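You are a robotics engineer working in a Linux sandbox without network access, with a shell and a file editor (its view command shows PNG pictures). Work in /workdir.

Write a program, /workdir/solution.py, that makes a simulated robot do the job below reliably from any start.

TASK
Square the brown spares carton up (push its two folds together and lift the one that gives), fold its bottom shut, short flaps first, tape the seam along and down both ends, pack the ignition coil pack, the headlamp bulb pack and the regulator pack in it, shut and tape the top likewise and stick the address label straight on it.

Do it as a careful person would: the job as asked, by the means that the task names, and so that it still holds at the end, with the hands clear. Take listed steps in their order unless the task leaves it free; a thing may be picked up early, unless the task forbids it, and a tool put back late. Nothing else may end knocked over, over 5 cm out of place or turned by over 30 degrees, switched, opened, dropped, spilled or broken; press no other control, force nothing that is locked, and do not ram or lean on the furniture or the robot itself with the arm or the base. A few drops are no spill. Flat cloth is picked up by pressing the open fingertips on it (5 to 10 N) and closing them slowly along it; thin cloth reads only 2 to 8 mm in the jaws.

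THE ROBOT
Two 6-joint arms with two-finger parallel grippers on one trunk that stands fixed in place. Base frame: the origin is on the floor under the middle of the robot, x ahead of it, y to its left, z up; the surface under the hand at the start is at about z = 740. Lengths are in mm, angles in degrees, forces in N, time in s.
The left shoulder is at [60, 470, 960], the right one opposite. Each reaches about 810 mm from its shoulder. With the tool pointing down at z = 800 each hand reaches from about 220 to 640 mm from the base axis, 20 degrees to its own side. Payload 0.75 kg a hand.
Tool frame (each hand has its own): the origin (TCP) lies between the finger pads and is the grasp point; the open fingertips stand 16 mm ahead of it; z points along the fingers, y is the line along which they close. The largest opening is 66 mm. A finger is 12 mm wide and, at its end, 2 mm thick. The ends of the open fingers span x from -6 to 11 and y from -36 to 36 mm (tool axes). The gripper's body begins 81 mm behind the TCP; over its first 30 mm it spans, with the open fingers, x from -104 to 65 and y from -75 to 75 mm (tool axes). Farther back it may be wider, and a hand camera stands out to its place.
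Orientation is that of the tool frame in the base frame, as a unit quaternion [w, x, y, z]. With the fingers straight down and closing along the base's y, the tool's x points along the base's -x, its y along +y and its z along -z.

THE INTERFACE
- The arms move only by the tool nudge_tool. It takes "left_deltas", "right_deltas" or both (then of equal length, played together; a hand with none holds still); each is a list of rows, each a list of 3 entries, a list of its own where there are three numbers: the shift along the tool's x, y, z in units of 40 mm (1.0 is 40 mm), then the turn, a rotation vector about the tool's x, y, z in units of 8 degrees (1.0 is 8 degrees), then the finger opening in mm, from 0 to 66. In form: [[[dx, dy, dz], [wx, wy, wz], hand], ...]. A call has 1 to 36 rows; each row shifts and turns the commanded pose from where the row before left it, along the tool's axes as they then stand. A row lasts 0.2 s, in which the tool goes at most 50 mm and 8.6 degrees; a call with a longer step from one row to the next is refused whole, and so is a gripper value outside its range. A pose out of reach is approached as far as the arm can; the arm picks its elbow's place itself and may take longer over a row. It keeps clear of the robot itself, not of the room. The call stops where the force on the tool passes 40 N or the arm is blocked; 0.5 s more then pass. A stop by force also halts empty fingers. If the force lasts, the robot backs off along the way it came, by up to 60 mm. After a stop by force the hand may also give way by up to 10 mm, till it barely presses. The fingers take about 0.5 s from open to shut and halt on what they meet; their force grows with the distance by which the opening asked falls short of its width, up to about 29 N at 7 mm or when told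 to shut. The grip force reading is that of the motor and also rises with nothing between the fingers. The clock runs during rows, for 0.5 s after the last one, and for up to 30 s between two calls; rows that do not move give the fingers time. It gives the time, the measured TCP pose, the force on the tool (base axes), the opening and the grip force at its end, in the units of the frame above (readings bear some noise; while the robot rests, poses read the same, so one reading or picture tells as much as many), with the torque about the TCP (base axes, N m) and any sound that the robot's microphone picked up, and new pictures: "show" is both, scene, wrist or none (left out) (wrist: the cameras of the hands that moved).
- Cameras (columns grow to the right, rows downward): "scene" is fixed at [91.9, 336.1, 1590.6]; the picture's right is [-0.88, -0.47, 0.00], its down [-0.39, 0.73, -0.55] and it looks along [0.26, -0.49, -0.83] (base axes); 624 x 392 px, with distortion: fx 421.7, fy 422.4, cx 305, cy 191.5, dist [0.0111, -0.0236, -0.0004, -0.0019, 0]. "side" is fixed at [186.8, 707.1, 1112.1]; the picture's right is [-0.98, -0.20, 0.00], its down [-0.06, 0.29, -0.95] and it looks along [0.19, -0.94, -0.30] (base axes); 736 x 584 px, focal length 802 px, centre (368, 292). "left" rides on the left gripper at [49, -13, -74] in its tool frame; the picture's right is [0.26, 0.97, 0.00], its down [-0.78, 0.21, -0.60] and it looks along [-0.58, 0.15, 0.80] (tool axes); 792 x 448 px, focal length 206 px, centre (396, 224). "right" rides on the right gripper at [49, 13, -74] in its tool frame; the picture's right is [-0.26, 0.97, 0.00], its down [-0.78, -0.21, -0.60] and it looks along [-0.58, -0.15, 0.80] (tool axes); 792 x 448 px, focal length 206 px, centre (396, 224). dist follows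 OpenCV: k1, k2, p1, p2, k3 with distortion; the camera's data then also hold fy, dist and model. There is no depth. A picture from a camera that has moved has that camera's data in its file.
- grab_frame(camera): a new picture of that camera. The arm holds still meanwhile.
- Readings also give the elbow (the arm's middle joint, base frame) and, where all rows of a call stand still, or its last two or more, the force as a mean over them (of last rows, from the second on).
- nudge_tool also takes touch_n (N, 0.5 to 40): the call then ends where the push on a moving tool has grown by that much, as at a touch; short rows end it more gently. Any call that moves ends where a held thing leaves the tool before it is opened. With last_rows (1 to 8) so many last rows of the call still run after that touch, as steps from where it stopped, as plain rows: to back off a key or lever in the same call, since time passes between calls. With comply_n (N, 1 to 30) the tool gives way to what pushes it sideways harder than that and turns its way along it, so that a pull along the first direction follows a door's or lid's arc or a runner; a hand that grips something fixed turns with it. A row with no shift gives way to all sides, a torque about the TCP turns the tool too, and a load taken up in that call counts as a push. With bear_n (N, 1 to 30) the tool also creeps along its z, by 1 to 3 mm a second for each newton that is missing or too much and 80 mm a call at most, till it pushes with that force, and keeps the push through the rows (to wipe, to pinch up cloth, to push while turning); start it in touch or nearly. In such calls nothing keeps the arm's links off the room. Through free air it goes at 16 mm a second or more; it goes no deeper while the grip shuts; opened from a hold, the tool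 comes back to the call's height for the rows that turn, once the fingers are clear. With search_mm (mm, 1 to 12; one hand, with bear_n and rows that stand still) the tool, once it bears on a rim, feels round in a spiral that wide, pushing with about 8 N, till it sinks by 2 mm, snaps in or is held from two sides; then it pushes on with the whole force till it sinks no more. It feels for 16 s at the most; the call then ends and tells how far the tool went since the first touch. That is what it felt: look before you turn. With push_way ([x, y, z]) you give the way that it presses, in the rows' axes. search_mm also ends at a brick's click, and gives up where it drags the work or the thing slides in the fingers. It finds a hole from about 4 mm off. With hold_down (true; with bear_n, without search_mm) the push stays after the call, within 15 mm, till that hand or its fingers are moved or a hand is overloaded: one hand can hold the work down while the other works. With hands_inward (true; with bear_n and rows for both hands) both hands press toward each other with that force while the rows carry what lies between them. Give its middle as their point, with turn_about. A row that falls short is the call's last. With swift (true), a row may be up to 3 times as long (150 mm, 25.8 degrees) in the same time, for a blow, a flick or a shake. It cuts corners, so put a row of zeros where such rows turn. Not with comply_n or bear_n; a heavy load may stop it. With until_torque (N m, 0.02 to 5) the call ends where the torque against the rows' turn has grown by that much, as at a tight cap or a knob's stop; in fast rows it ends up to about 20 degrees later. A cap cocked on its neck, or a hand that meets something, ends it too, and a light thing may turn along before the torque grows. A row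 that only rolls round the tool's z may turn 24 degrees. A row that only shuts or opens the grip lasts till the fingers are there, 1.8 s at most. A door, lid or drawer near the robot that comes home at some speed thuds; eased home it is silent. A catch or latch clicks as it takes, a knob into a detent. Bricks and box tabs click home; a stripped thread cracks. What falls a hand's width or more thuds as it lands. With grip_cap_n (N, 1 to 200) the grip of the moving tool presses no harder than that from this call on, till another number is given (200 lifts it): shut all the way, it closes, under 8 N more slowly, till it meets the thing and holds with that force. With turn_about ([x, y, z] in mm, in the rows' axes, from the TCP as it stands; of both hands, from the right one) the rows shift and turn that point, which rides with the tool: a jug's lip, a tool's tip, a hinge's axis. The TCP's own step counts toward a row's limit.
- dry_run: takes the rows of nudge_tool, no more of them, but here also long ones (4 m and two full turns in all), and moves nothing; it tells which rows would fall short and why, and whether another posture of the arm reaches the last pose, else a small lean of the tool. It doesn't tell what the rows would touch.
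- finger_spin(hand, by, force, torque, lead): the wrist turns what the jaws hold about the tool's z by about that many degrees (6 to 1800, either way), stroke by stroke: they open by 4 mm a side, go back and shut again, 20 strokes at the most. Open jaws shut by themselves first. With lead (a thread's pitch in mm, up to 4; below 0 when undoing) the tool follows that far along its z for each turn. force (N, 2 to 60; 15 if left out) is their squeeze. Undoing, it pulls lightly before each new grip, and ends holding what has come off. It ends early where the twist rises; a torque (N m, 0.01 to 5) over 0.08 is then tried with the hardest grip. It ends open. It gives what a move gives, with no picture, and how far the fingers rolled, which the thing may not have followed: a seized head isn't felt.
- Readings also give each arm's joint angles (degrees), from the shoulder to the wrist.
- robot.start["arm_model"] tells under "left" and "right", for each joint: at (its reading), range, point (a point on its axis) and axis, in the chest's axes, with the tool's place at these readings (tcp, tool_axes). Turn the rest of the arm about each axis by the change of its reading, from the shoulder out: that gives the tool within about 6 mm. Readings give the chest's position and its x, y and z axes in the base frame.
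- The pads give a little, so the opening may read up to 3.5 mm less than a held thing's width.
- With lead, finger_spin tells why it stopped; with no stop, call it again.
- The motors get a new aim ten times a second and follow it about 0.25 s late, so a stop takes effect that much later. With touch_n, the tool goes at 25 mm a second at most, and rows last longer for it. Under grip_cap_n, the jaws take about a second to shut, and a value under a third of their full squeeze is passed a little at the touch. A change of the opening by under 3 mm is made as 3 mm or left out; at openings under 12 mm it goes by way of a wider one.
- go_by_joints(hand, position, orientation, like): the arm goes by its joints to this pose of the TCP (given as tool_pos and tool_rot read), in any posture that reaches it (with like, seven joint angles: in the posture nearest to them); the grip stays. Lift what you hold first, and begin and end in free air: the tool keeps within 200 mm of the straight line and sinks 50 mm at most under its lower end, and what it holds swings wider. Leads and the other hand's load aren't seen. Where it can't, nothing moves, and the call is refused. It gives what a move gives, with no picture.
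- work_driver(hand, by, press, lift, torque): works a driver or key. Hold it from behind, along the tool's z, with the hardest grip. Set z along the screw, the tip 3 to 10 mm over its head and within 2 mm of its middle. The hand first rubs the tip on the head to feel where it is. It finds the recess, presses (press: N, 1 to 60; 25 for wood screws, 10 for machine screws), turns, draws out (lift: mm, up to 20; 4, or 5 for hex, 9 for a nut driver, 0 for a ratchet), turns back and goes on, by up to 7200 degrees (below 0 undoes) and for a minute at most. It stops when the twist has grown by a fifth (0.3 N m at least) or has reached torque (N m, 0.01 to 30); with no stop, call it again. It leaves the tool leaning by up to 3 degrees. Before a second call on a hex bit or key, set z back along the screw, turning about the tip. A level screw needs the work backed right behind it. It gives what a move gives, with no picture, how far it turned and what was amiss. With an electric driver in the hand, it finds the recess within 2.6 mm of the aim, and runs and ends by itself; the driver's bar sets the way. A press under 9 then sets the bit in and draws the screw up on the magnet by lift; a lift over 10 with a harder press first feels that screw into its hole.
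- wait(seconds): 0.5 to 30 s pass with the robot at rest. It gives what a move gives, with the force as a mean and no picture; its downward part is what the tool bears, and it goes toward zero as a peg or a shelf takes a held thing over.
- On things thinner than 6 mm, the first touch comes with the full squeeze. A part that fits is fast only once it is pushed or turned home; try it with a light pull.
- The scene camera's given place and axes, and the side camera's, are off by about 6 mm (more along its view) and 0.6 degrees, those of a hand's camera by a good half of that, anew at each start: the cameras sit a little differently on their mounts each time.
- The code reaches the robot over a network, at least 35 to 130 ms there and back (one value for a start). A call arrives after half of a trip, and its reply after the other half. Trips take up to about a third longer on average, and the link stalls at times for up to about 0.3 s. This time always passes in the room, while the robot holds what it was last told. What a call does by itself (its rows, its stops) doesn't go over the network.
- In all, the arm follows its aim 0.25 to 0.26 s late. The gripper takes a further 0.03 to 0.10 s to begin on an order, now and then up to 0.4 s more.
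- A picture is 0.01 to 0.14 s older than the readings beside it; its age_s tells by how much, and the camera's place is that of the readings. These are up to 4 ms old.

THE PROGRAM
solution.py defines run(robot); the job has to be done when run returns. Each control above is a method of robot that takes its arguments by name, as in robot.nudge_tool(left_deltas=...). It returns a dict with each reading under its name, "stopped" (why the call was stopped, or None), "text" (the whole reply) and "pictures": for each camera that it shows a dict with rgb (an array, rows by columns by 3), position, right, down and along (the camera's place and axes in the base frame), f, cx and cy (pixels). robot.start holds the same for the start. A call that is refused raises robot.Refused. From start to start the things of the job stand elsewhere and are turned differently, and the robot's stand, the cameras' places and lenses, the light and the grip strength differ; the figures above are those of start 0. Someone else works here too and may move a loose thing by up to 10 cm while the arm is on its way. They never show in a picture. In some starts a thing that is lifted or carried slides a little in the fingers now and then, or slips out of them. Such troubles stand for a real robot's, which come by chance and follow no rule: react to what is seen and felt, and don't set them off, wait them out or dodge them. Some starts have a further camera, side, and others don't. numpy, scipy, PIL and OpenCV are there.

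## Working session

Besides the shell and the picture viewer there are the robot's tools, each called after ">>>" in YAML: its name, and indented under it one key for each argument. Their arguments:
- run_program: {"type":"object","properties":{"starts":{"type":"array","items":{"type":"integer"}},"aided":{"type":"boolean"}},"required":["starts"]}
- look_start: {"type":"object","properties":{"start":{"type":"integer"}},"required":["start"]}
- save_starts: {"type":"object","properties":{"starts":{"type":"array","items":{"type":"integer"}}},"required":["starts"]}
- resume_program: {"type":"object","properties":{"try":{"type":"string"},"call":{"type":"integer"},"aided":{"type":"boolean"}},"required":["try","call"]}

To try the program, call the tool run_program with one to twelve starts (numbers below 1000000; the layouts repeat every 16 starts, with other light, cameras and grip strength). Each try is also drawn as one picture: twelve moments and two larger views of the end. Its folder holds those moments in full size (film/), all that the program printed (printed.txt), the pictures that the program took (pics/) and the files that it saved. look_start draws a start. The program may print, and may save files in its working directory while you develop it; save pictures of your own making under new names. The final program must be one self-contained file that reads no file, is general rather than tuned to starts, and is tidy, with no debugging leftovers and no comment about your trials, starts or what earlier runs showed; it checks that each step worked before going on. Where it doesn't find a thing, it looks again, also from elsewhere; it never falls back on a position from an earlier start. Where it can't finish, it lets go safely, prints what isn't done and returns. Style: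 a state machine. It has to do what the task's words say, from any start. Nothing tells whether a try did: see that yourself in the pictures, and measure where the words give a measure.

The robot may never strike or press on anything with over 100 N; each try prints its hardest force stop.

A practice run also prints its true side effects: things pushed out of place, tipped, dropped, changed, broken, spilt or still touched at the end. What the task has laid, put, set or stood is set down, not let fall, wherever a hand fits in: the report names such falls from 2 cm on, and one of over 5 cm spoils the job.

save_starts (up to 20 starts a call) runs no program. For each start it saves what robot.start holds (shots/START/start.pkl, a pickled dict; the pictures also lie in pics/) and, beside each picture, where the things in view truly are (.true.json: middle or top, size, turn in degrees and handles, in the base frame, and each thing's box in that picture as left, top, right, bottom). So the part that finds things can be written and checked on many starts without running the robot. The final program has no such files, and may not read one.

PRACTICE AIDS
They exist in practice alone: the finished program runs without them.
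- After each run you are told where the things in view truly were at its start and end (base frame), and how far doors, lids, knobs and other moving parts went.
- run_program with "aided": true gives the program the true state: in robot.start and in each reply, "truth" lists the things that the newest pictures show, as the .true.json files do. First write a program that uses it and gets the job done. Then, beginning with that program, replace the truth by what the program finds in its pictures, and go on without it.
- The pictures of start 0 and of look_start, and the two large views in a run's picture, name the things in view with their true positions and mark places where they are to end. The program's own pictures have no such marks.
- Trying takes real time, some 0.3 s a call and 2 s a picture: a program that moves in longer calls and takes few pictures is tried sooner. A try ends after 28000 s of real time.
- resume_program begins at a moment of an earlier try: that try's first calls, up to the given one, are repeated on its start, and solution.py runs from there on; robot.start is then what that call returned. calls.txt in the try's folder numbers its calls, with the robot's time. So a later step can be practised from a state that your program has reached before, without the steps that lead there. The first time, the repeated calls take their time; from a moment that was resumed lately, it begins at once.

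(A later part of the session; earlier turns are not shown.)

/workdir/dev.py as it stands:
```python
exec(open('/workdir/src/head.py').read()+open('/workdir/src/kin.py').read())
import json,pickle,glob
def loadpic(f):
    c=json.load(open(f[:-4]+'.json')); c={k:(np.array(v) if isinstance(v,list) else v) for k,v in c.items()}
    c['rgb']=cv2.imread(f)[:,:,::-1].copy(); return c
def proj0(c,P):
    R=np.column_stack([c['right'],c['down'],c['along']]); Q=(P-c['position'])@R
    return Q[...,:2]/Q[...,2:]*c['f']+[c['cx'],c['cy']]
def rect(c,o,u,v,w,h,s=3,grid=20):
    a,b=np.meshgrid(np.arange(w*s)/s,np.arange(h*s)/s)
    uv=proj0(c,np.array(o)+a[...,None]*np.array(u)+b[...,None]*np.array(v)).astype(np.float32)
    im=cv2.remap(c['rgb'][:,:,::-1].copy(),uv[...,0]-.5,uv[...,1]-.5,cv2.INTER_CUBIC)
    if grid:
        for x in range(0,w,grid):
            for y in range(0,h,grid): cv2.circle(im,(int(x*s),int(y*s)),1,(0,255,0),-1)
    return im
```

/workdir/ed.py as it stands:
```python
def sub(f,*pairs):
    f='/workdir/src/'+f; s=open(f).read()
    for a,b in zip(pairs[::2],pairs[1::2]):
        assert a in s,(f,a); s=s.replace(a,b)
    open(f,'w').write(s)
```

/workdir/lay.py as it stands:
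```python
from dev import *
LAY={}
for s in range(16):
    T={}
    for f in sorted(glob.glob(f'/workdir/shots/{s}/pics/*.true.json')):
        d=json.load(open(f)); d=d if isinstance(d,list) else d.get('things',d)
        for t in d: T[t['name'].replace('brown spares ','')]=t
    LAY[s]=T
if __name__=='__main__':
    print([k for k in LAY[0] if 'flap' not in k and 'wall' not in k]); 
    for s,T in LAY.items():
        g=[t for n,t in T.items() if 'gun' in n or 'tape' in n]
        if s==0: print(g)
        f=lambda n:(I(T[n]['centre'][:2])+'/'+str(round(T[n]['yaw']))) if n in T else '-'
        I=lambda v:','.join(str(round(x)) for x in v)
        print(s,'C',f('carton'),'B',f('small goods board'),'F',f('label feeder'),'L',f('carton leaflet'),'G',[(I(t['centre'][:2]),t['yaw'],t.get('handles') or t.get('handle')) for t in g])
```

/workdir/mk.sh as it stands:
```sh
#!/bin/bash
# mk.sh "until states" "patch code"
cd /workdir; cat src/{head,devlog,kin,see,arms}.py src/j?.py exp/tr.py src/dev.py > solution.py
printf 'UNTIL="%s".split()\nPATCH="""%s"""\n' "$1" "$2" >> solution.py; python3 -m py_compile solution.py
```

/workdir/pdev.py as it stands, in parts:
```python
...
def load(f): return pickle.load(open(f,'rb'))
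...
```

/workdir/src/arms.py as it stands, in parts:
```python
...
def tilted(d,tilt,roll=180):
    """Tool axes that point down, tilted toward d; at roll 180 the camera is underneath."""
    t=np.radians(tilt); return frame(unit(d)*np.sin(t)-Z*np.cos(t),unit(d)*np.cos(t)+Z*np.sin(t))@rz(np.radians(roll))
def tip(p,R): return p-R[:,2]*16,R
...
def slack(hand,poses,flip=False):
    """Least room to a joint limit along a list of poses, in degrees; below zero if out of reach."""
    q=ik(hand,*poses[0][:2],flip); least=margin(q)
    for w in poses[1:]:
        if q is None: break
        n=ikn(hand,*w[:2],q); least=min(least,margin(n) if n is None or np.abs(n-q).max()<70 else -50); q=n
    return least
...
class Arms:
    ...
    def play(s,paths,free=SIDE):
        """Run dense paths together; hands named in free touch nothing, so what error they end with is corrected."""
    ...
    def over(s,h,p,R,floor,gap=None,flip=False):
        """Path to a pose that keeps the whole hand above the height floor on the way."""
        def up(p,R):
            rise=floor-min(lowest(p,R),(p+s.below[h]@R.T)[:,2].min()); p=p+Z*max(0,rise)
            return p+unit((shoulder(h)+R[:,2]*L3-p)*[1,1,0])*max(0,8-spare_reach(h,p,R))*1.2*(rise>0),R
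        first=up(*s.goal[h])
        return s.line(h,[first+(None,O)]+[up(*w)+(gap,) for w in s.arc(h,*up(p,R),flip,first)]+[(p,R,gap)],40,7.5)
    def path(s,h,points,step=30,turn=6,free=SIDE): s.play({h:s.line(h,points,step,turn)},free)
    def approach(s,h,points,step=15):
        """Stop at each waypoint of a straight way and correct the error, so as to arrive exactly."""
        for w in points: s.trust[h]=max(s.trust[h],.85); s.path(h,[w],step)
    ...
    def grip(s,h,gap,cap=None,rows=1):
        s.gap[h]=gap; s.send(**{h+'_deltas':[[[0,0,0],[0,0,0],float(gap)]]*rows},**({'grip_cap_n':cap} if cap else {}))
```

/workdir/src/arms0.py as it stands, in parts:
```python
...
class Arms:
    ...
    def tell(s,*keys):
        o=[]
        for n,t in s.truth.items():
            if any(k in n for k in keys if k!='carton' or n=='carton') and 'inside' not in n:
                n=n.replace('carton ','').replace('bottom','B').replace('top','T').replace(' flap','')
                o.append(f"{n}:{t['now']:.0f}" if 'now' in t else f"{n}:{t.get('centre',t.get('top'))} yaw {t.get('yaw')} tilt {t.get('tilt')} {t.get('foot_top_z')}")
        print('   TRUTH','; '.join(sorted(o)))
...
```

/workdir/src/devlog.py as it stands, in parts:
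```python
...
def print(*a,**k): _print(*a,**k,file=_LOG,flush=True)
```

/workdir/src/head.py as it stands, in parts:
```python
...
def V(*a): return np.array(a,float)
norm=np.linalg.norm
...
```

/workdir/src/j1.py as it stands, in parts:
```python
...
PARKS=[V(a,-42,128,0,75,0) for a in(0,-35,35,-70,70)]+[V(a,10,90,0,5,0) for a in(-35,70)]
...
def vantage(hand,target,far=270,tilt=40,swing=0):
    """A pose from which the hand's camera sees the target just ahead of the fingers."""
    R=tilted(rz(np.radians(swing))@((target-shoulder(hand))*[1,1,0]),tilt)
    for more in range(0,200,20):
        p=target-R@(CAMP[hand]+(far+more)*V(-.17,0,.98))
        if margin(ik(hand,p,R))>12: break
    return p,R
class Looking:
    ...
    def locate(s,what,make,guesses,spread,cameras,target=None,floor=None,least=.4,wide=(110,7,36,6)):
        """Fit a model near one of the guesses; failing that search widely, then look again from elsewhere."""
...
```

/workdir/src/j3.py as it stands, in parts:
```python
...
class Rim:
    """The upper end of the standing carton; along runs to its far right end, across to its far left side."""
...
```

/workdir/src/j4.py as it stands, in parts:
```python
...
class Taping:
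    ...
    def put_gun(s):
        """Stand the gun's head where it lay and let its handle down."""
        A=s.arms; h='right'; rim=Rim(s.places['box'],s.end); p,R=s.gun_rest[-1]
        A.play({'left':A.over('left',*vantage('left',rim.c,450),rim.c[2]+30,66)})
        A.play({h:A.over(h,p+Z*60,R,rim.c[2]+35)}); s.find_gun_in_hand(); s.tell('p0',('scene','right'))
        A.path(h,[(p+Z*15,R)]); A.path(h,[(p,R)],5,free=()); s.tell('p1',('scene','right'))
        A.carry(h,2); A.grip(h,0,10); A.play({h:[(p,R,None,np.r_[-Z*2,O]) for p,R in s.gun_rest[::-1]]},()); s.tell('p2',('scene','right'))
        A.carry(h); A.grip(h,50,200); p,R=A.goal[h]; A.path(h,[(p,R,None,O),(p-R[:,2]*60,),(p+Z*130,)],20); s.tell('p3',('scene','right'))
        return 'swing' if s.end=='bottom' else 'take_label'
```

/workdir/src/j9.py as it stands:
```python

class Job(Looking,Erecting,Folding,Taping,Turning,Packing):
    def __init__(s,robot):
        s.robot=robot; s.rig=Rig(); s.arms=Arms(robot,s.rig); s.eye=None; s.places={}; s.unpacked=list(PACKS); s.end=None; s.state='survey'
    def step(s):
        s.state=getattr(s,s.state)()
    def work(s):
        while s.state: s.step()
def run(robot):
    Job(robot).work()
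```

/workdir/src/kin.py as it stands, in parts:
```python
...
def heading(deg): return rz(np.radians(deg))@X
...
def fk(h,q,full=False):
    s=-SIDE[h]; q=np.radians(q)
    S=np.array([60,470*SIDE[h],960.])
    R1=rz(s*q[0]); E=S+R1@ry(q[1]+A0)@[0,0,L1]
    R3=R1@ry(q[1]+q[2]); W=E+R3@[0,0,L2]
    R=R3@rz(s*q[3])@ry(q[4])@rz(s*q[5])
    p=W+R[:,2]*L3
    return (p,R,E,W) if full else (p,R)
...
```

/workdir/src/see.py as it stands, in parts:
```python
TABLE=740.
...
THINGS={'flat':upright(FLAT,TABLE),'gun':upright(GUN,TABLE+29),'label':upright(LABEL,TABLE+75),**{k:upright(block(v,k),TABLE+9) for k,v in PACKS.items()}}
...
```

```bash
cd /workdir && cat pv.py mock.py pj.py ed.py last.sh; grep -h "ro \|>>" runs/07[6-9]*/log.txt runs/080*/log.txt | cut -c1-200
```

```text
import sys,cv2,numpy as np,glob,os
# pv.py ncol name[:x0,y0,x1,y1[,scale]] ...   (names in last run or RUN=nnn); default crops by camera letter
d=sorted(glob.glob('/workdir/runs/'+os.environ.get('RUN','')+'*'))[-1]; ims=[]
D={'c':(150,0,490,300,1.3),'i':(130,60,620,450,1),'r':(130,0,660,448,.87),'l':(130,0,660,448,.87)}
for a in sys.argv[2:]:
    n,_,c=a.partition(':'); im=cv2.imread(f'{d}/{n}.png')
    if im is None: continue
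    c=[float(x) for x in c.split(',')] if c else D.get(n[-1],(0,0,999,999,1)); x0,y0,x1,y1=map(int,c[:4]); k=c[4] if len(c)>4 else 1
    im=cv2.resize(im[y0:y1,x0:x1],None,fx=k,fy=k,interpolation=cv2.INTER_CUBIC if k>=1 else cv2.INTER_AREA); cv2.putText(im,n,(3,14),0,.5,(0,255,255),1); ims.append(im)
nc=int(sys.argv[1]); h=max(i.shape[0] for i in ims); rows=[np.hstack([np.pad(i,((0,h-i.shape[0]),(0,0),(0,0))) for i in ims[k:k+nc]]) for k in range(0,len(ims),nc)]
w=max(r.shape[1] for r in rows); cv2.imwrite('/workdir/v/m.png',np.vstack([np.pad(r,((0,0),(0,w-r.shape[1]),(0,0))) for r in rows]))
"""mock.py run state-index state [n states] [patch]: run the states kinematically, to catch errors and reach failures"""
import sys,re,glob,pickle
src=''.join(open(f'src/{n}.py').read() for n in('head','kin','see','arms'))
job=''.join(open(f).read() for f in sorted(glob.glob('src/j?.py')))
exec(compile(src+job.replace('raise Trouble(','warn(').replace("if b==8 and","if 0 and"),'all','exec')); LINES=(src+job).split('\n')
def I(v): return ' '.join(str(int(round(x))) for x in v)
def warn(m): print('   warn:',m)
d=pickle.load(open(glob.glob(f'runs/{sys.argv[1]}*/job.pkl')[0],'rb')); j,a,r,n,T,_=pickle.loads(list(d.values())[int(sys.argv[2])])
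class Fake:
    n=0; rows=0; start=a['now']; Refused=KeyError
    def nudge_tool(s,**k):
        A=JOB.arms; now=dict(A.now,stopped=None,text='snap'); s.n+=1; s.rows+=max(len(v) for a,v in k.items() if 'deltas' in a)+2.5
        for h in SIDE:
            if h+'_deltas' in k:
                q=ikn(h,*A.goal[h],A.joints(h))-JOB.rig.zeros(h)[:6]; p,R=fk(h,q); now.update({h+'_tool_pos':p,h+'_tool_rot':R2q(R),h+'_joint angles':np.insert(q,2,0),h+'_finger_gap':A.gap[h]})
        return now
    def wait(s,**k): return JOB.arms.now
JOB=Job(Fake()); JOB.__dict__.update(j); JOB.arms.__dict__.update(a); JOB.rig.__dict__.update(r); JOB.state=sys.argv[3]
Job.tell=lambda *a:None; Job.view=lambda *a:None; Job.locate=lambda s,w,m,g,*a,**k:np.array(g[0],float); Job.find_gun_in_hand=lambda s:None; Job.find_held=lambda s,*a:a[-1]
_c=Arms.commands; LEAST={}
def commands(s,h,path):
    out=_c(s,h,path); q=s.joints(h)
    for w in path: n=ikn(h,*w[:2],q); LEAST[h]=min(LEAST.get(h,99),margin(n)); LEAST['jump']=max(LEAST.get('jump',0),np.abs(n-q).max()); q=n
    LEAST['stand']=min(LEAST.get('stand',99),clearance(STAND,[w[:2] for w in path])); return out
Arms.commands=commands
if len(sys.argv)>5: exec(sys.argv[5])
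import traceback
try:
    for i in range(int(sys.argv[4]) if len(sys.argv)>4 else 1):
        st=JOB.state; LEAST.clear(); JOB.state=getattr(JOB,st)(); print(st,'calls',JOB.robot.n,'t',round(JOB.robot.rows*.2),{k:round(v) for k,v in LEAST.items()})
        if not JOB.state: break
except Exception as e:
    for f in traceback.extract_tb(e.__traceback__)[1:]: print(f.name,'|',LINES[f.lineno-1].strip()[:130] if f.filename=='all' else '')
    print(repr(e))
import glob as _g
exec(''.join(open(f).read() for f in ['/workdir/src/%s.py'%n for n in('head','kin','see','arms')]+sorted(_g.glob('/workdir/src/j?.py'))+['/workdir/exp/tr.py']))
exec(open('/workdir/pdev.py').read().split('\n',1)[1])
from lay import LAY
exec('def tru'+open('/workdir/t9.py').read().split('def tru')[1].split('if __name__')[0])
def I(v): return ' '.join(str(int(round(x))) for x in v)
def jobstate(run,i=-1):
    d=load(f'runs/{run}/job.pkl'); j,a,r,n,T,_=pickle.loads(list(d.values())[i]); rig=Rig(); rig.__dict__.update(r); return j,a,rig,T
def pview(run,n,rig):
    f=_g.glob(f'runs/{run}/p{n}_*.pkl')[0]; cam=f.split('_')[-1][:-4]; d=load(f)
    return rig.view(cam,d,d['q'].get(cam) if 'q' in d else None),d
def overlay(v,shape,im=None,col=(0,255,255)):
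    im=np.ascontiguousarray(v.rgb[:,:,::-1]).copy() if im is None else im; o=v.outline(shape,4)
    if o is not None:
        for u in o['uv']: cv2.circle(im,tuple(np.int32(u)),1,col,-1)
    return im
def sub(f,*pairs):
    f='/workdir/src/'+f; s=open(f).read()
    for a,b in zip(pairs[::2],pairs[1::2]):
        assert a in s,(f,a); s=s.replace(a,b)
    open(f,'w').write(s)
#!/bin/bash
# last.sh [grep -v pattern] [n runs]
for d in $(ls -d /workdir/runs/* | tail -${2:-1}); do echo "#${d##*/}"; grep -v -E "${1:-zzz}" $d/log.txt | sed 's/ T [-0-9/]* |/ |/' | cut -c1-220; tail -5 $d/printed.txt; done
   T h0 c 332 -203 866 l -46/-0 hz -1.00 th 88 ro 175 5 -16 gt 0 2 1 B 90/90/95/96 T 2/0/0/- | l e -1 2 -1 f 3 -7 -19 g35 r e -2 3 -1 f 0 -1 1 g22
   T  c 332 -203 866 l -46/-0 hz -1.00 th 88 ro 137 3 -50 gt 0 1 1 B 90/90/95/96 T 2/0/0/- | l e -1 1 -2 f 3 -7 -19 g35 r e 0 1 -1 f -1 -1 1 g22
   T t0 c 332 -203 866 l -46/0 hz -1.00 th 88 ro 125 -3 -53 gt 0 1 6 B 90/90/95/96 T 2/-/0/- | l e -1 1 -2 f 3 -7 -19 g35 r e -3 0 -1 f -4 7 1 g23
   >> 147 heard: rip
   T  c 330 -204 867 l -46/1 hz -1.00 th 88 ro 124 -3 -3 gt 0 0 6 B 90/90/95/96 T 3/-2/0/- | l e -4 1 -2 f 4 -8 -20 g35 r e -4 -1 -2 f -3 7 1 g23
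   >> 149 heard: rip
   T t1 c 331 -204 866 l -46/-0 hz -1.00 th 87 ro 110 1 19 gt 0 1 1 B 90/90/95/96 T 3/-1/0/- | l e -2 0 -2 f 3 -5 -19 g35 r e -1 -3 1 f 0 3 -9 g22
   >> 152 heard: rip, rip, rip
   T t2 c 331 -204 866 l -46/-0 hz -1.00 th 87 ro -18 3 20 gt 0 1 2 B 90/90/95/96 T 3/-1/0/- | l e -2 0 -2 f 2 -5 -19 g35 r e 2 -3 1 f -2 4 -13 g22
   T  c 332 -203 866 l -45/-0 hz -1.00 th 87 ro -19 3 20 gt 0 1 2 B 90/90/95/96 T -/-1/0/- | l e 0 -1 0 f 0 0 -1 g0 r e 2 -2 2 f -2 4 -13 g22
   T t3 c 332 -203 866 l -45/-0 hz -1.00 th 87 ro -19 2 20 gt 0 1 2 B 90/90/95/96 T -/-1/0/- | l e -1 1 -3 f 2 -4 -18 g0 r e 2 -2 2 f -1 4 -13 g22
   >> 160 heard: rip, rip
   T  c 332 -203 866 l -45/-0 hz -1.00 th 87 ro -98 1 18 gt 0 1 5 B 90/90/95/96 T -/0/0/- | l e -1 1 -3 f 1 -3 -18 g0 r e 2 -2 -1 f -1 4 -12 g22
   >> 162 heard: rip, rip
   T t4 c 333 -203 866 l -45/-0 hz -1.00 th 87 ro -132 -5 0 gt 0 0 -5 B 90/90/95/96 T -/0/0/- | l e -1 0 -3 f 1 -2 -18 g0 r e -6 -2 5 f 9 -3 -11 g22
   T t5 c 360 -216 866 l -41/-0 hz -1.00 th 87 ro -130 -16 -5 gt 0 -3 7 B 90/90/95/96 T -/4/0/- | l e -1 0 -4 f 1 -2 -17 g0 r e -7 1 27 f 13 -4 -29 g23
   >> 155 heard: rip, rip, rip
   T  c 332 -203 866 l -46/-0 hz -1.00 th 87 ro -110 2 19 gt 0 1 3 B 90/90/95/96 T -/0/0/- | l e -2 0 -3 f 1 -1 -18 g0 r e 2 -2 1 f -1 3 -12 g22
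   T u0 c 332 -203 866 l -46/-0 hz -1.00 th 87 ro -134 -1 0 gt 0 1 1 B 90/90/95/96 T -/0/0/- | l e -2 0 -3 f 1 -1 -18 g0 r e 1 -2 -3 f 0 2 -3 g22
   T  c 332 -203 866 l -46/-0 hz -1.00 th 87 ro -136 -2 -19 gt 0 1 0 B 90/90/95/96 T -/0/0/- | l e -2 0 -3 f 1 -1 -17 g0 r e 0 -1 -5 f 0 2 -1 g22
   >> 162 heard: rip
   T u1 c 332 -203 866 l -46/-0 hz -1.00 th 87 ro -135 -3 -23 gt 0 1 -4 B 90/90/95/96 T -/0/0/- | l e -2 0 -3 f 1 -1 -17 g0 r e -6 0 -6 f 6 -3 -2 g22
   >> 165 heard: rip
   T u-24 c 332 -203 866 l -45/-0 hz -1.00 th 87 ro -135 -3 -37 gt 0 1 -5 B 90/90/95/96 T -/0/0/- | l e -3 0 -3 f 1 -1 -17 g0 r e -3 -3 -5 f 4 -1 -4 g22
   T u-34 c 332 -203 866 l -45/-0 hz -1.00 th 87 ro -135 -3 -47 gt 0 2 -5 B 90/90/95/96 T -/0/0/- | l e -3 0 -3 f 1 0 -17 g0 r e -2 -4 -3 f 4 -1 -4 g22
   T u-48 c 332 -203 866 l -45/-0 hz -1.00 th 87 ro -135 -1 -62 gt 0 2 -5 B 90/90/95/96 T -/0/0/- | l e -3 0 -3 f 1 0 -17 g0 r e -1 -3 -4 f 3 -1 -4 g22
   T u-62 c 332 -203 866 l -45/-0 hz -1.00 th 87 ro -135 -2 -75 gt 0 2 -5 B 90/90/95/96 T -/0/0/- | l e -3 0 -3 f 1 -1 -18 g0 r e -1 -3 -3 f 3 -1 -4 g22
   T c0 c 334 -205 866 l -44/-0 hz -1.00 th 88 ro -134 -5 -69 gt 0 2 -5 B 90/90/95/96 T -/0/0/- | l e -3 -1 -3 f 1 -1 -18 g0 r e -3 -3 -6 f 6 -1 -1 g23
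   T c1 c 344 -212 866 l -42/-0 hz -1.00 th 88 ro -138 -7 -59 gt 0 1 -5 B 90/90/94/96 T -/1/0/- | l e -3 -1 -3 f 1 -1 -17 g0 r e -1 -4 -1 f 7 -1 -6 g22
   T c2 c 345 -214 866 l -41/-0 hz -1.00 th 88 ro -144 -5 -53 gt 0 2 -5 B 90/90/94/96 T -/1/0/- | l e -3 -1 -3 f 1 -1 -17 g0 r e -5 -4 4 f 12 -1 -12 g22
   T c3 c 345 -214 866 l -41/-0 hz -1.00 th 88 ro -175 -3 -69 gt 0 1 -4 B 90/90/94/96 T -/1/0/- | l e -3 -1 -3 f 1 -1 -17 g0 r e -1 -2 -5 f 0 2 -1 g22
   T c4 c 345 -214 866 l -41/-0 hz -1.00 th 88 ro -193 -3 -47 gt 0 1 -4 B 90/90/94/96 T -/1/0/- | l e -3 -1 -3 f 1 -1 -17 g0 r e 0 -1 -4 f 0 2 -1 g22
   >> 190 heard: snap
   T c5 c 345 -214 866 l -41/-0 hz -1.00 th 88 ro -206 0 22 gt 0 1 -4 B 90/90/94/96 T -/1/0/- | l e -3 -1 -3 f 1 -1 -17 g0 r e -1 1 -5 f -1 0 0 g22
   T p0 c 345 -214 866 l -41/-0 hz -1.00 th 88 ro 489 -43 -57 gt 0 2 0 B 90/90/94/96 T -/-/0/0 | l e -4 3 -1 f 0 0 0 g66 r e 0 -2 2 f 0 0 -2 g22
   T p1 c 345 -214 866 l -41/-0 hz -1.00 th 88 ro 486 -41 -119 gt 0 2 0 B 90/90/94/96 T -/-/0/0 | l e -4 3 -1 f 0 0 0 g66 r e 1 0 2 f 1 -1 -2 g22
   T p2 c 345 -213 866 l -41/-0 hz -1.00 th 88 ro 471 -62 -147 gt -1 -45 1 B 90/90/94/96 T 0/-/0/0 | l e -4 3 -1 f 0 0 0 g66 r e -4 -2 3 f 6 0 -10 g22
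```

```bash
cd /workdir && python3 - <<'E'
import json,glob
f=sorted(glob.glob('shots/10/pics/*scene*.true.json'))[0]
d=json.load(open(f))
for t in (d if isinstance(d,list) else d.get('things',d)):
    if 'carton' not in t['name'] or 'top' in t['name']: print(str(t)[:330])
E
cat runs/096*/printed.txt | tail -5; python3 -c "
import pickle;d=pickle.load(open('/workdir/lay.pkl','rb'))
import numpy as np
for k,v in (d.items() if isinstance(d,dict) else enumerate(d)): print(k,{a:np.round(b).astype(int).tolist() for a,b in v.items() if a in('label','gun','board','flat')})"
```

```text
{'name': 'ignition coil pack', 'centre': [372.0, 110.0, 770.0], 'size': [45.0, 125.0, 42.0], 'yaw': -75.0, 'tilt': 0, 'foot_top_z': [749.0, 791.0], 'box': [404, 256, 472, 333]}
{'name': 'headlamp bulb pack', 'centre': [356.0, -6.0, 771.0], 'size': [85.0, 45.0, 45.0], 'yaw': -75.0, 'tilt': 0, 'foot_top_z': [749.0, 794.0], 'box': [375, 213, 430, 268]}
{'name': 'regulator pack', 'centre': [443.0, 17.0, 767.0], 'size': [80.0, 50.0, 36.0], 'yaw': -75.0, 'tilt': 0, 'foot_top_z': [749.0, 785.0], 'box': [344, 246, 399, 301]}
{'name': 'address label', 'centre': [567.0, 110.0, 815.0], 'size': [76.0, 114.0, 0.0], 'yaw': -80.0, 'tilt': 0, 'foot_top_z': [814.0, 816.0], 'box': [301, 304, 390, 390]}
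{'name': 'small goods board', 'centre': [389.0, 44.0, 744.0], 'size': [200.0, 170.0, 9.0], 'yaw': -75.0, 'tilt': 0, 'foot_top_z': [740.0, 749.0], 'box': [330, 216, 477, 349]}
{'name': 'brown spares carton back top flap', 'centre': [551.0, -364.0, 751.0], 'handles': [[581.0, -365.0, 751.0]], 'moves': 'turns', 'axis': [0.06, 1.0, 0.0], 'pivot': [513.0, -361.0, 751.0], 'now': 0.0, 'shut_open': [90.0, 0.0], 'box': [186, 129, 258, 210]}
{'name': 'brown spares carton front top flap', 'centre': [561.0, -214.0, 742.0], 'handles': [[591.0, -216.0, 742.0]], 'moves': 'turns', 'axis': [-0.06, -1.0, 0.0], 'pivot': [523.0, -211.0, 742.0], 'now': 0.0, 'shut_open': [90.0, 0.0], 'box': [212, 189, 293, 271]}
{'name': 'brown spares carton left top flap', 'centre': [559.0, -179.0, 748.0], 'handles': [[589.0, -181.0, 748.0]], 'moves': 'turns', 'axis': [0.06, 1.0, -0.03], 'pivot': [521.0, -176.0, 748.0], 'now': 0.0, 'shut_open': [90.0, 0.0], 'box': [227, 196, 295, 269]}
{'name': 'label feeder', 'centre': [593.0, 115.0, 777.0], 'size': [120.0, 118.0, 75.0], 'yaw': -80.0, 'tilt': 0, 'foot_top_z': [740.0, 815.0], 'box': [278, 308, 386, 394]}
0 {'flat': [387, -225, -90], 'label': [506, 120, 0], 'gun': [447, -495, 10]}
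1 {'flat': [423, -220, -103], 'label': [546, 183, -4], 'gun': [531, -483, 20]}
2 {'flat': [403, -175, -97], 'label': [591, 197, -28], 'gun': [485, -481, 15]}
3 {'flat': [439, -216, -85], 'label': [590, 170, 7], 'gun': [473, -551, 7]}
4 {'flat': [432, -139, -81], 'label': [534, 213, -21], 'gun': [466, -451, 14]}
5 {'flat': [464, -196, -85], 'label': [582, 211, -8], 'gun': [507, -462, 19]}
6 {'flat': [380, -175, -111], 'label': [493, 209, 16], 'gun': [479, -497, 32]}
7 {'flat': [451, -199, -87], 'label': [590, 185, 27], 'gun': [496, -409, 32]}
8 {'flat': [382, -275, -93], 'label': [508, 98, -25], 'gun': [466, -521, 16]}
9 {'flat': [501, -224, -80], 'label': [590, 92, -1], 'gun': [489, -539, 5]}
10 {'flat': [467, -283, -94], 'label': [567, 110, 10], 'gun': [519, -556, 12]}
11 {'flat': [364, -254, -99], 'label': [533, 99, 6], 'gun': [440, -583, 18]}
12 {'flat': [439, -291, -80], 'label': [552, 95, 14], 'gun': [517, -619, -19]}
13 {'flat': [481, -229, -80], 'label': [569, 112, -26], 'gun': [480, -530, 2]}
14 {'flat': [465, -213, -85], 'label': [571, 178, -20], 'gun': [480, -417, -29]}
15 {'flat': [444, -221, -97], 'label': [598, 151, -18], 'gun': [485, -452, -9]}
```

View /workdir/start0/pics/000_side.png

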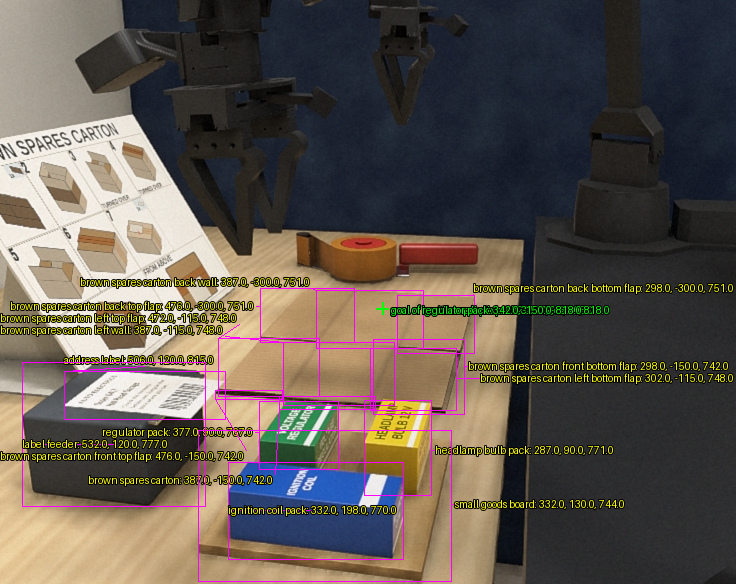

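```bash
cd /workdir && python3 - <<'E'
import cv2,glob,numpy as np
ims=[]
for f in sorted(glob.glob('shots/*/pics/*side.png'))[:16]:
    im=cv2.imread(f)
    ims.append((f,im))
print([f for f,_ in ims])
out=[cv2.resize(im[100:400,0:300],None,fx=1.6,fy=1.6,interpolation=cv2.INTER_CUBIC) for f,im in ims[:3]]
cv2.imwrite('v/m.png',np.hstack(out))
E
ls v | head -50
```

```text
['shots/0/pics/000_side.png', 'shots/1/pics/000_side.png', 'shots/10/pics/000_side.png', 'shots/11/pics/000_side.png', 'shots/12/pics/000_side.png', 'shots/13/pics/000_side.png', 'shots/14/pics/000_side.png', 'shots/15/pics/000_side.png', 'shots/2/pics/000_side.png', 'shots/3/pics/000_side.png', 'shots/4/pics/000_side.png', 'shots/5/pics/000_side.png', 'shots/6/pics/000_side.png', 'shots/7/pics/000_side.png', 'shots/8/pics/000_side.png', 'shots/9/pics/000_side.png']
a.png
m.png
m1.png
m2.png
n.png
scenes0.png
scenes1.png
sides.png
```

View /workdir/v/m.png

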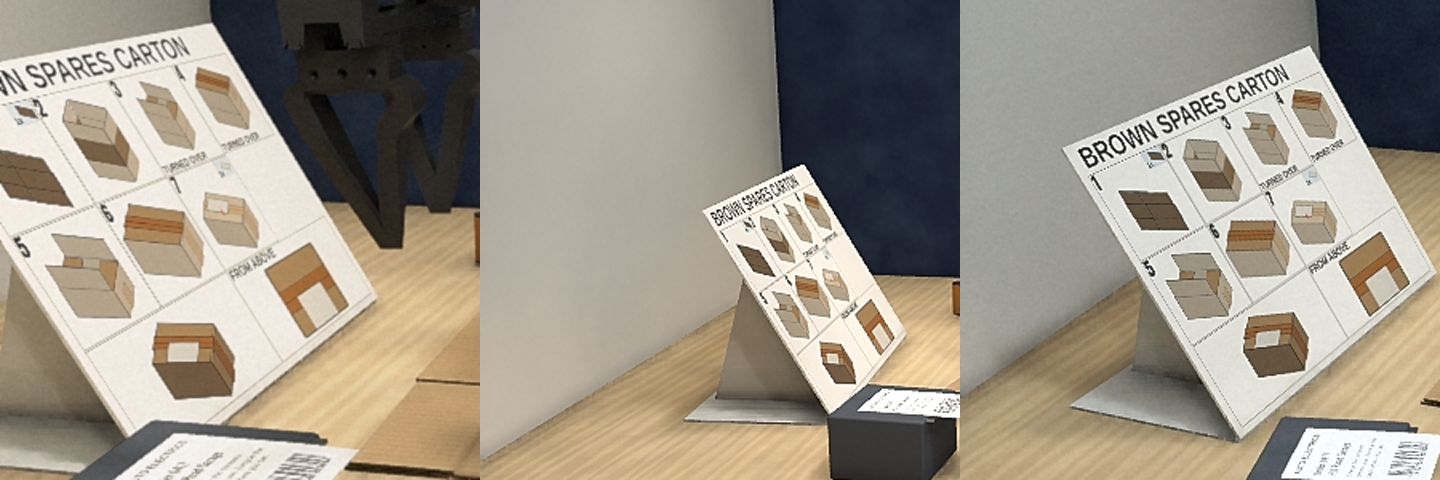

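```bash
cd /workdir
python3 - <<'E'
from ed import sub
sub('j4.py',"A.play({'left':A.over('left',*vantage('left',rim.c,450),rim.c[2]+30,66)})","A.play({'left':A.over('left',*fk('left',PARKS[0]),rim.c[2]+30,66)})")
E
cat > src/j7.py <<'E'

def label_pinch(p,yaw,tilt,roll):
    """The left hand's pose with its fingertips at p, one above the other, pointing along yaw and that far down."""
    return tip(p,tilted(heading(yaw),90-tilt,roll))
class Labelling:
    """Sticking the label on."""
    def take_label(s):
        A=s.arms; h='left'; x=s.places['label']
        at=lambda x,back,up=0:label_pinch(V(x[0],x[1],TABLE+75+up)-heading(x[2])*(40+back),x[2],20,ROLL)
        A.play({h:A.over(h,*at(x,50,50),880,24)})
        seen=s.locate('label',THINGS['label'],[x],(8,8,5),('scene',h),V(x[0],x[1],TABLE+75),900); s.places['label']=seen; s.tell('l0',('scene','side',h))
        if norm(seen[:2]-x[:2])>25: return 'take_label'
        A.approach(h,[at(seen,45,15),at(seen,30,0),at(seen,20,0),at(seen,0,0)]); s.tell('l1',('side',h)); A.grip(h,0,200); s.tell('l2',('side',h))
        A.path(h,[at(seen,0,8),at(seen,15,40)],5,free=()); s.tell('l3',('side',h)); A.path(h,[at(seen,40,130)],10,free=()); s.tell('l4',('scene','side',h))
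        return 'lay_label'
ROLL=90
E
sed -i 's/Turning,Packing)/Turning,Packing,Labelling)/' src/j9.py
python3 - <<'E'
from pj import *
import pickle
L=pickle.load(open('lay.pkl','rb'))
for roll in(90,-90):
  print(roll,[round(slack('left',[label_pinch(V(x[0],x[1],815+up)-heading(x[2])*(40+b),x[2],20,roll) for b,up in((50,50),(30,0),(0,0),(40,130))])) for x in [L[k]['label'] for k in range(16)]], label_pinch(O,0,20,roll)[1][:,0])
  print('  lay',[round(slack('left',[label_pinch(Rim(V(378,y,yaw,90),'top').at(-40,36,up),yaw,28,roll) for up in(100,50,5)])) for y in(-180,-220) for yaw in(-35,-45,-55)])
E
```

```text
90 [28, 32, -3, 24, 11, 32, 30, 16, 27, 20, 19, 22, 16, 16, 16, 24] [ 0. -1.  0.]
  lay [-50, -50, -50, -50, -50, -50]
-90 [28, 32, -3, 24, 11, 32, 30, 16, 27, 20, 19, 22, 16, 16, 16, 24] [0. 1. 0.]
  lay [22, 25, 26, 15, 18, 19]
```

```bash
cd /workdir && sed -i 's/^ROLL=90/ROLL=-90/' src/j7.py && cat > exp/x.py <<'E'
_tl=Job.take_label
def take_label(s):
    A=s.arms; rim=Rim(s.places['box'],s.end)
    p,R=tip(rim.at(215,0,10),tilted(-rim.along,45))
    A.play({'right':A.over('right',p,R,900,66)}); s.tell('w0',('scene','side','right'))
    A.play({'right':A.over('right',*vantage('right',rim.c,400),900,66)})
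    return _tl(s)
Job.take_label=take_label
E
python3 mock.py 096 -1 put_gun 2 "$(cat exp/x.py)"; ./mk.sh 'lay_label' "$(cat exp/x.py)"
```

```text
put_gun calls 9 t 23 {'left': 20, 'jump': 5, 'stand': 99, 'right': 24}
take_label calls 20 t 53 {'right': 15, 'jump': 7, 'stand': 51, 'left': 18}
```

>>> resume_program:
  try: "096_start10"
  call: 512
  aided: true

```text
start 10: the program ran to its end; ended at 778 s after 46 calls; force stops 0; side effects: pk label is still touched; picture: runs/097_start10/film.png
truly, at the start (base frame, mm): brown spares carton middle [472.0, -208.0, 742.0], turned -94.0 degrees; ignition coil pack middle [372.0, 110.0, 770.0], turned -75.0 degrees; brown spares carton inside top [428.0, -205.0, 818.0], turned -94.0 degrees; headlamp bulb pack middle [356.0, -6.0, 771.0], turned -75.0 degrees; regulator pack middle [443.0, 17.0, 767.0], turned -75.0 degrees; address label middle [567.0, 110.0, 815.0], turned -80.0 degrees; brown spares carton back bottom flap middle [374.0, -352.0, 751.0], turned to 0.0 degrees (shut 90.0, open 0.0); small goods board middle [389.0, 44.0, 744.0], turned -75.0 degrees; brown spares carton front bottom flap middle [384.0, -202.0, 742.0], turned to 0.0 degrees (shut 90.0, open 0.0); brown spares carton back wall middle [463.0, -358.0, 751.0], turned to 178.0 degrees (shut 90.0, open 0.0); brown spares carton left bottom flap middle [390.0, -168.0, 748.0], turned to 0.0 degrees (shut 90.0, open 0.0); brown spares carton left wall middle [475.0, -173.0, 748.0], turned to 2.0 degrees (shut 90.0, open 0.0); brown spares carton back top flap middle [551.0, -364.0, 751.0], turned to 0.0 degrees (shut 90.0, open 0.0); brown spares carton front top flap middle [561.0, -214.0, 742.0], turned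 to 0.0 degrees (shut 90.0, open 0.0); brown spares carton left top flap middle [559.0, -179.0, 748.0], turned to 0.0 degrees (shut 90.0, open 0.0); label feeder middle [593.0, 115.0, 777.0], turned -80.0 degrees
truly, at the end (base frame, mm): brown spares carton middle [328.0, -264.0, 792.0], turned 132.0 degrees; address label middle [514.0, 102.0, 915.0], turned -80.0 degrees; label feeder middle [593.0, 115.0, 777.0], turned -80.0 degrees; small goods board middle [389.0, 54.0, 744.0], turned -79.0 degrees; brown spares carton back wall middle [437.0, -156.0, 792.0], turned to 92.6 degrees (shut 90.0, open 0.0); brown spares carton front top flap middle [356.0, -238.0, 843.0], turned to 90.5 degrees (shut 90.0, open 0.0); brown spares carton back top flap middle [409.0, -181.0, 843.0], turned to 90.5 degrees (shut 90.0, open 0.0); brown spares carton right top flap middle [334.0, -154.0, 835.0], turned to 96.2 degrees (shut 90.0, open 0.0); brown spares carton right wall middle [307.0, -127.0, 792.0], turned to 87.4 degrees (shut 90.0, open 0.0); brown spares carton left top flap middle [431.0, -265.0, 834.0], turned to 97.0 degrees (shut 90.0, open 0.0); brown spares carton back bottom flap middle [409.0, -181.0, 742.0], turned to 90.0 degrees (shut 90.0, open 0.0); brown spares carton left wall middle [458.0, -292.0, 792.0], turned to 87.4 degrees (shut 90.0, open 0.0)
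truly, parts that move: brown spares carton back bottom flap turns from 90 (shut) to 0 (open) degrees: 0 at the start, 0 to 90 on the way, 90 at the end; brown spares carton front bottom flap turns from 90 (shut) to 0 (open) degrees: 0 at the start, 0 to 90.1 on the way, 90 at the end; brown spares carton back wall turns from 90 (shut) to 0 (open) degrees: 178 at the start, 92.5 to 178 on the way, 92.6 at the end; brown spares carton left bottom flap turns from 90 (shut) to 0 (open) degrees: 0 at the start, 0 to 89.8 on the way, 89.7 at the end; brown spares carton left wall turns from 90 (shut) to 0 (open) degrees: 2 at the start, 2 to 87.5 on the way, 87.4 at the end; brown spares carton back top flap turns from 90 (shut) to 0 (open) degrees: 0 at the start, 0 to 90.5 on the way, 90.5 at the end; brown spares carton front top flap turns from 90 (shut) to 0 (open) degrees: 0 at the start, -0.4 to 90.5 on the way, 90.5 at the end; brown spares carton left top flap turns from 90 (shut) to 0 (open) degrees: 0 at the start, 0 to 97.9 on the way, 97 at the end
```

```bash
cd /workdir && ./last.sh; python3 pv.py 3 w0r:130,0,660,448,.9 l0i:100,150,560,520 l0l l2i:150,200,500,480,1.3 l3i:150,200,500,480,1.3 l4i:150,100,560,480,1.1 l1l l2l l4l
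```

```text
#097_start10
resumed (np.float64(0.10000000000002274), '/workdir/runs/096_start10/job.pkl')
== put_gun call 512 t=717 real=0
   held 516 [59.5 -0.1 -0.5  0.8 -0.9  3.3] [0.3 0.3 0.2 1.1 0.9 1.1] 0.6
   T p0 c 382 -210 792 l 132/0 hz 1.00 th 87 ro 471 -39 19 gt 0 0 0 B -/-/-/- | l e -1 2 0 f 0 2 1 g66 r e 0 -3 1 f -1 0 -1 g22
   T p1 c 382 -210 792 l 132/0 hz 1.00 th 87 ro 467 -39 -43 gt 0 0 0 B -/-/-/- | l e -1 2 -1 f 0 2 2 g66 r e 0 1 0 f 1 0 0 g22
   T p2 c 383 -210 792 l 132/0 hz 1.00 th 87 ro 451 -63 -73 gt 0 -44 0 B 90/-/90/- | l e -1 2 -1 f -1 1 3 g66 r e -4 -2 3 f 5 0 -10 g22
   T p3 c 382 -210 792 l 132/0 hz 1.00 th 87 B 90/-/90/- | l e -2 2 -1 f 0 1 3 g66 r e -4 0 -1 f 1 0 0 g50
== take_label call 528 t=744 real=38
   T w0 c 382 -210 792 l 132/0 hz 1.00 th 87 B 90/-/-/- | l e -2 2 -2 f -1 1 3 g66 r e -1 -1 -4 f 1 0 1 g66
   found 539 [566.2, 106.5, 9.7] [1.4 1.1] 0.88
   T l0 c 382 -210 792 l 132/0 hz 1.00 th 87 B 90/-/-/- | l e -4 0 -2 f 2 -1 1 g24 r e -3 -2 0 f 1 3 -1 g66
   T l1 c 382 -210 792 l 132/0 hz 1.00 th 87 B 90/-/-/- | l e 0 0 0 f 0 0 0 g24 r e -3 -2 -1 f 1 2 0 g66
   T l2 c 382 -210 792 l 132/0 hz 1.00 th 87 B 90/-/-/- | l e 2 0 7 f 2 -2 -5 g0 r e -3 -2 -1 f 1 2 -1 g66
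   T l3 c 382 -210 792 l 132/-0 hz 1.00 th 87 B 90/90/-/- | l e -3 -1 -6 f 3 -1 0 g0 r e -3 -2 -1 f 1 2 0 g66
   T l4 c 382 -210 792 l 132/-0 hz 1.00 th 87 B 90/90/-/- | l e -5 -1 -7 f 5 -2 0 g0 r e -3 -2 -1 f 1 2 0 g66
== lay_label call 555 t=778 real=79
== end call 558 t=778 real=79
```

View /workdir/v/m.png

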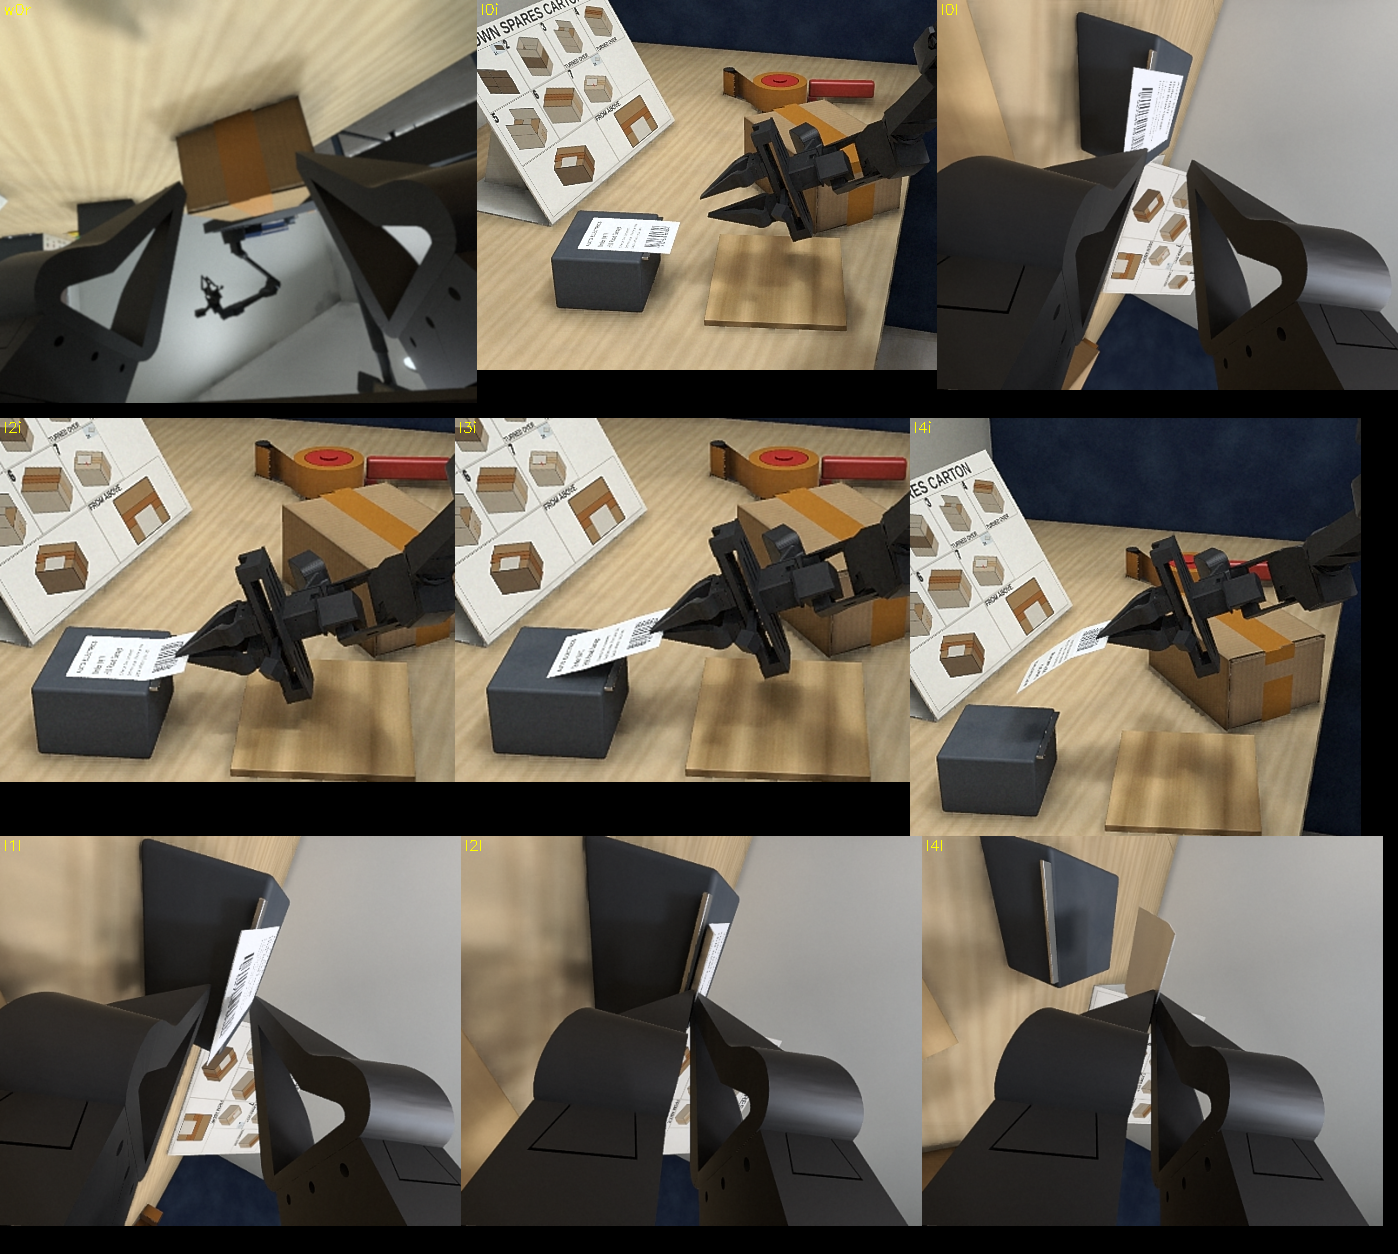

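```bash
cd /workdir && python3 - <<'E'
import cv2,numpy as np
a=cv2.imread('runs/097_start10/w0r.png')[90:260,310:500]; a=cv2.resize(np.clip(a*2.2,0,255).astype('u1'),None,fx=4,fy=4,interpolation=cv2.INTER_CUBIC)[::-1,::-1]
b=cv2.imread('runs/097_start10/w0i.png')[220:400,320:540]; b=cv2.resize(b,None,fx=3.6,fy=3.6,interpolation=cv2.INTER_CUBIC)
cv2.imwrite('v/m.png',np.hstack([a[:640],b[:640]]))
E
```

```text
(no output)
```

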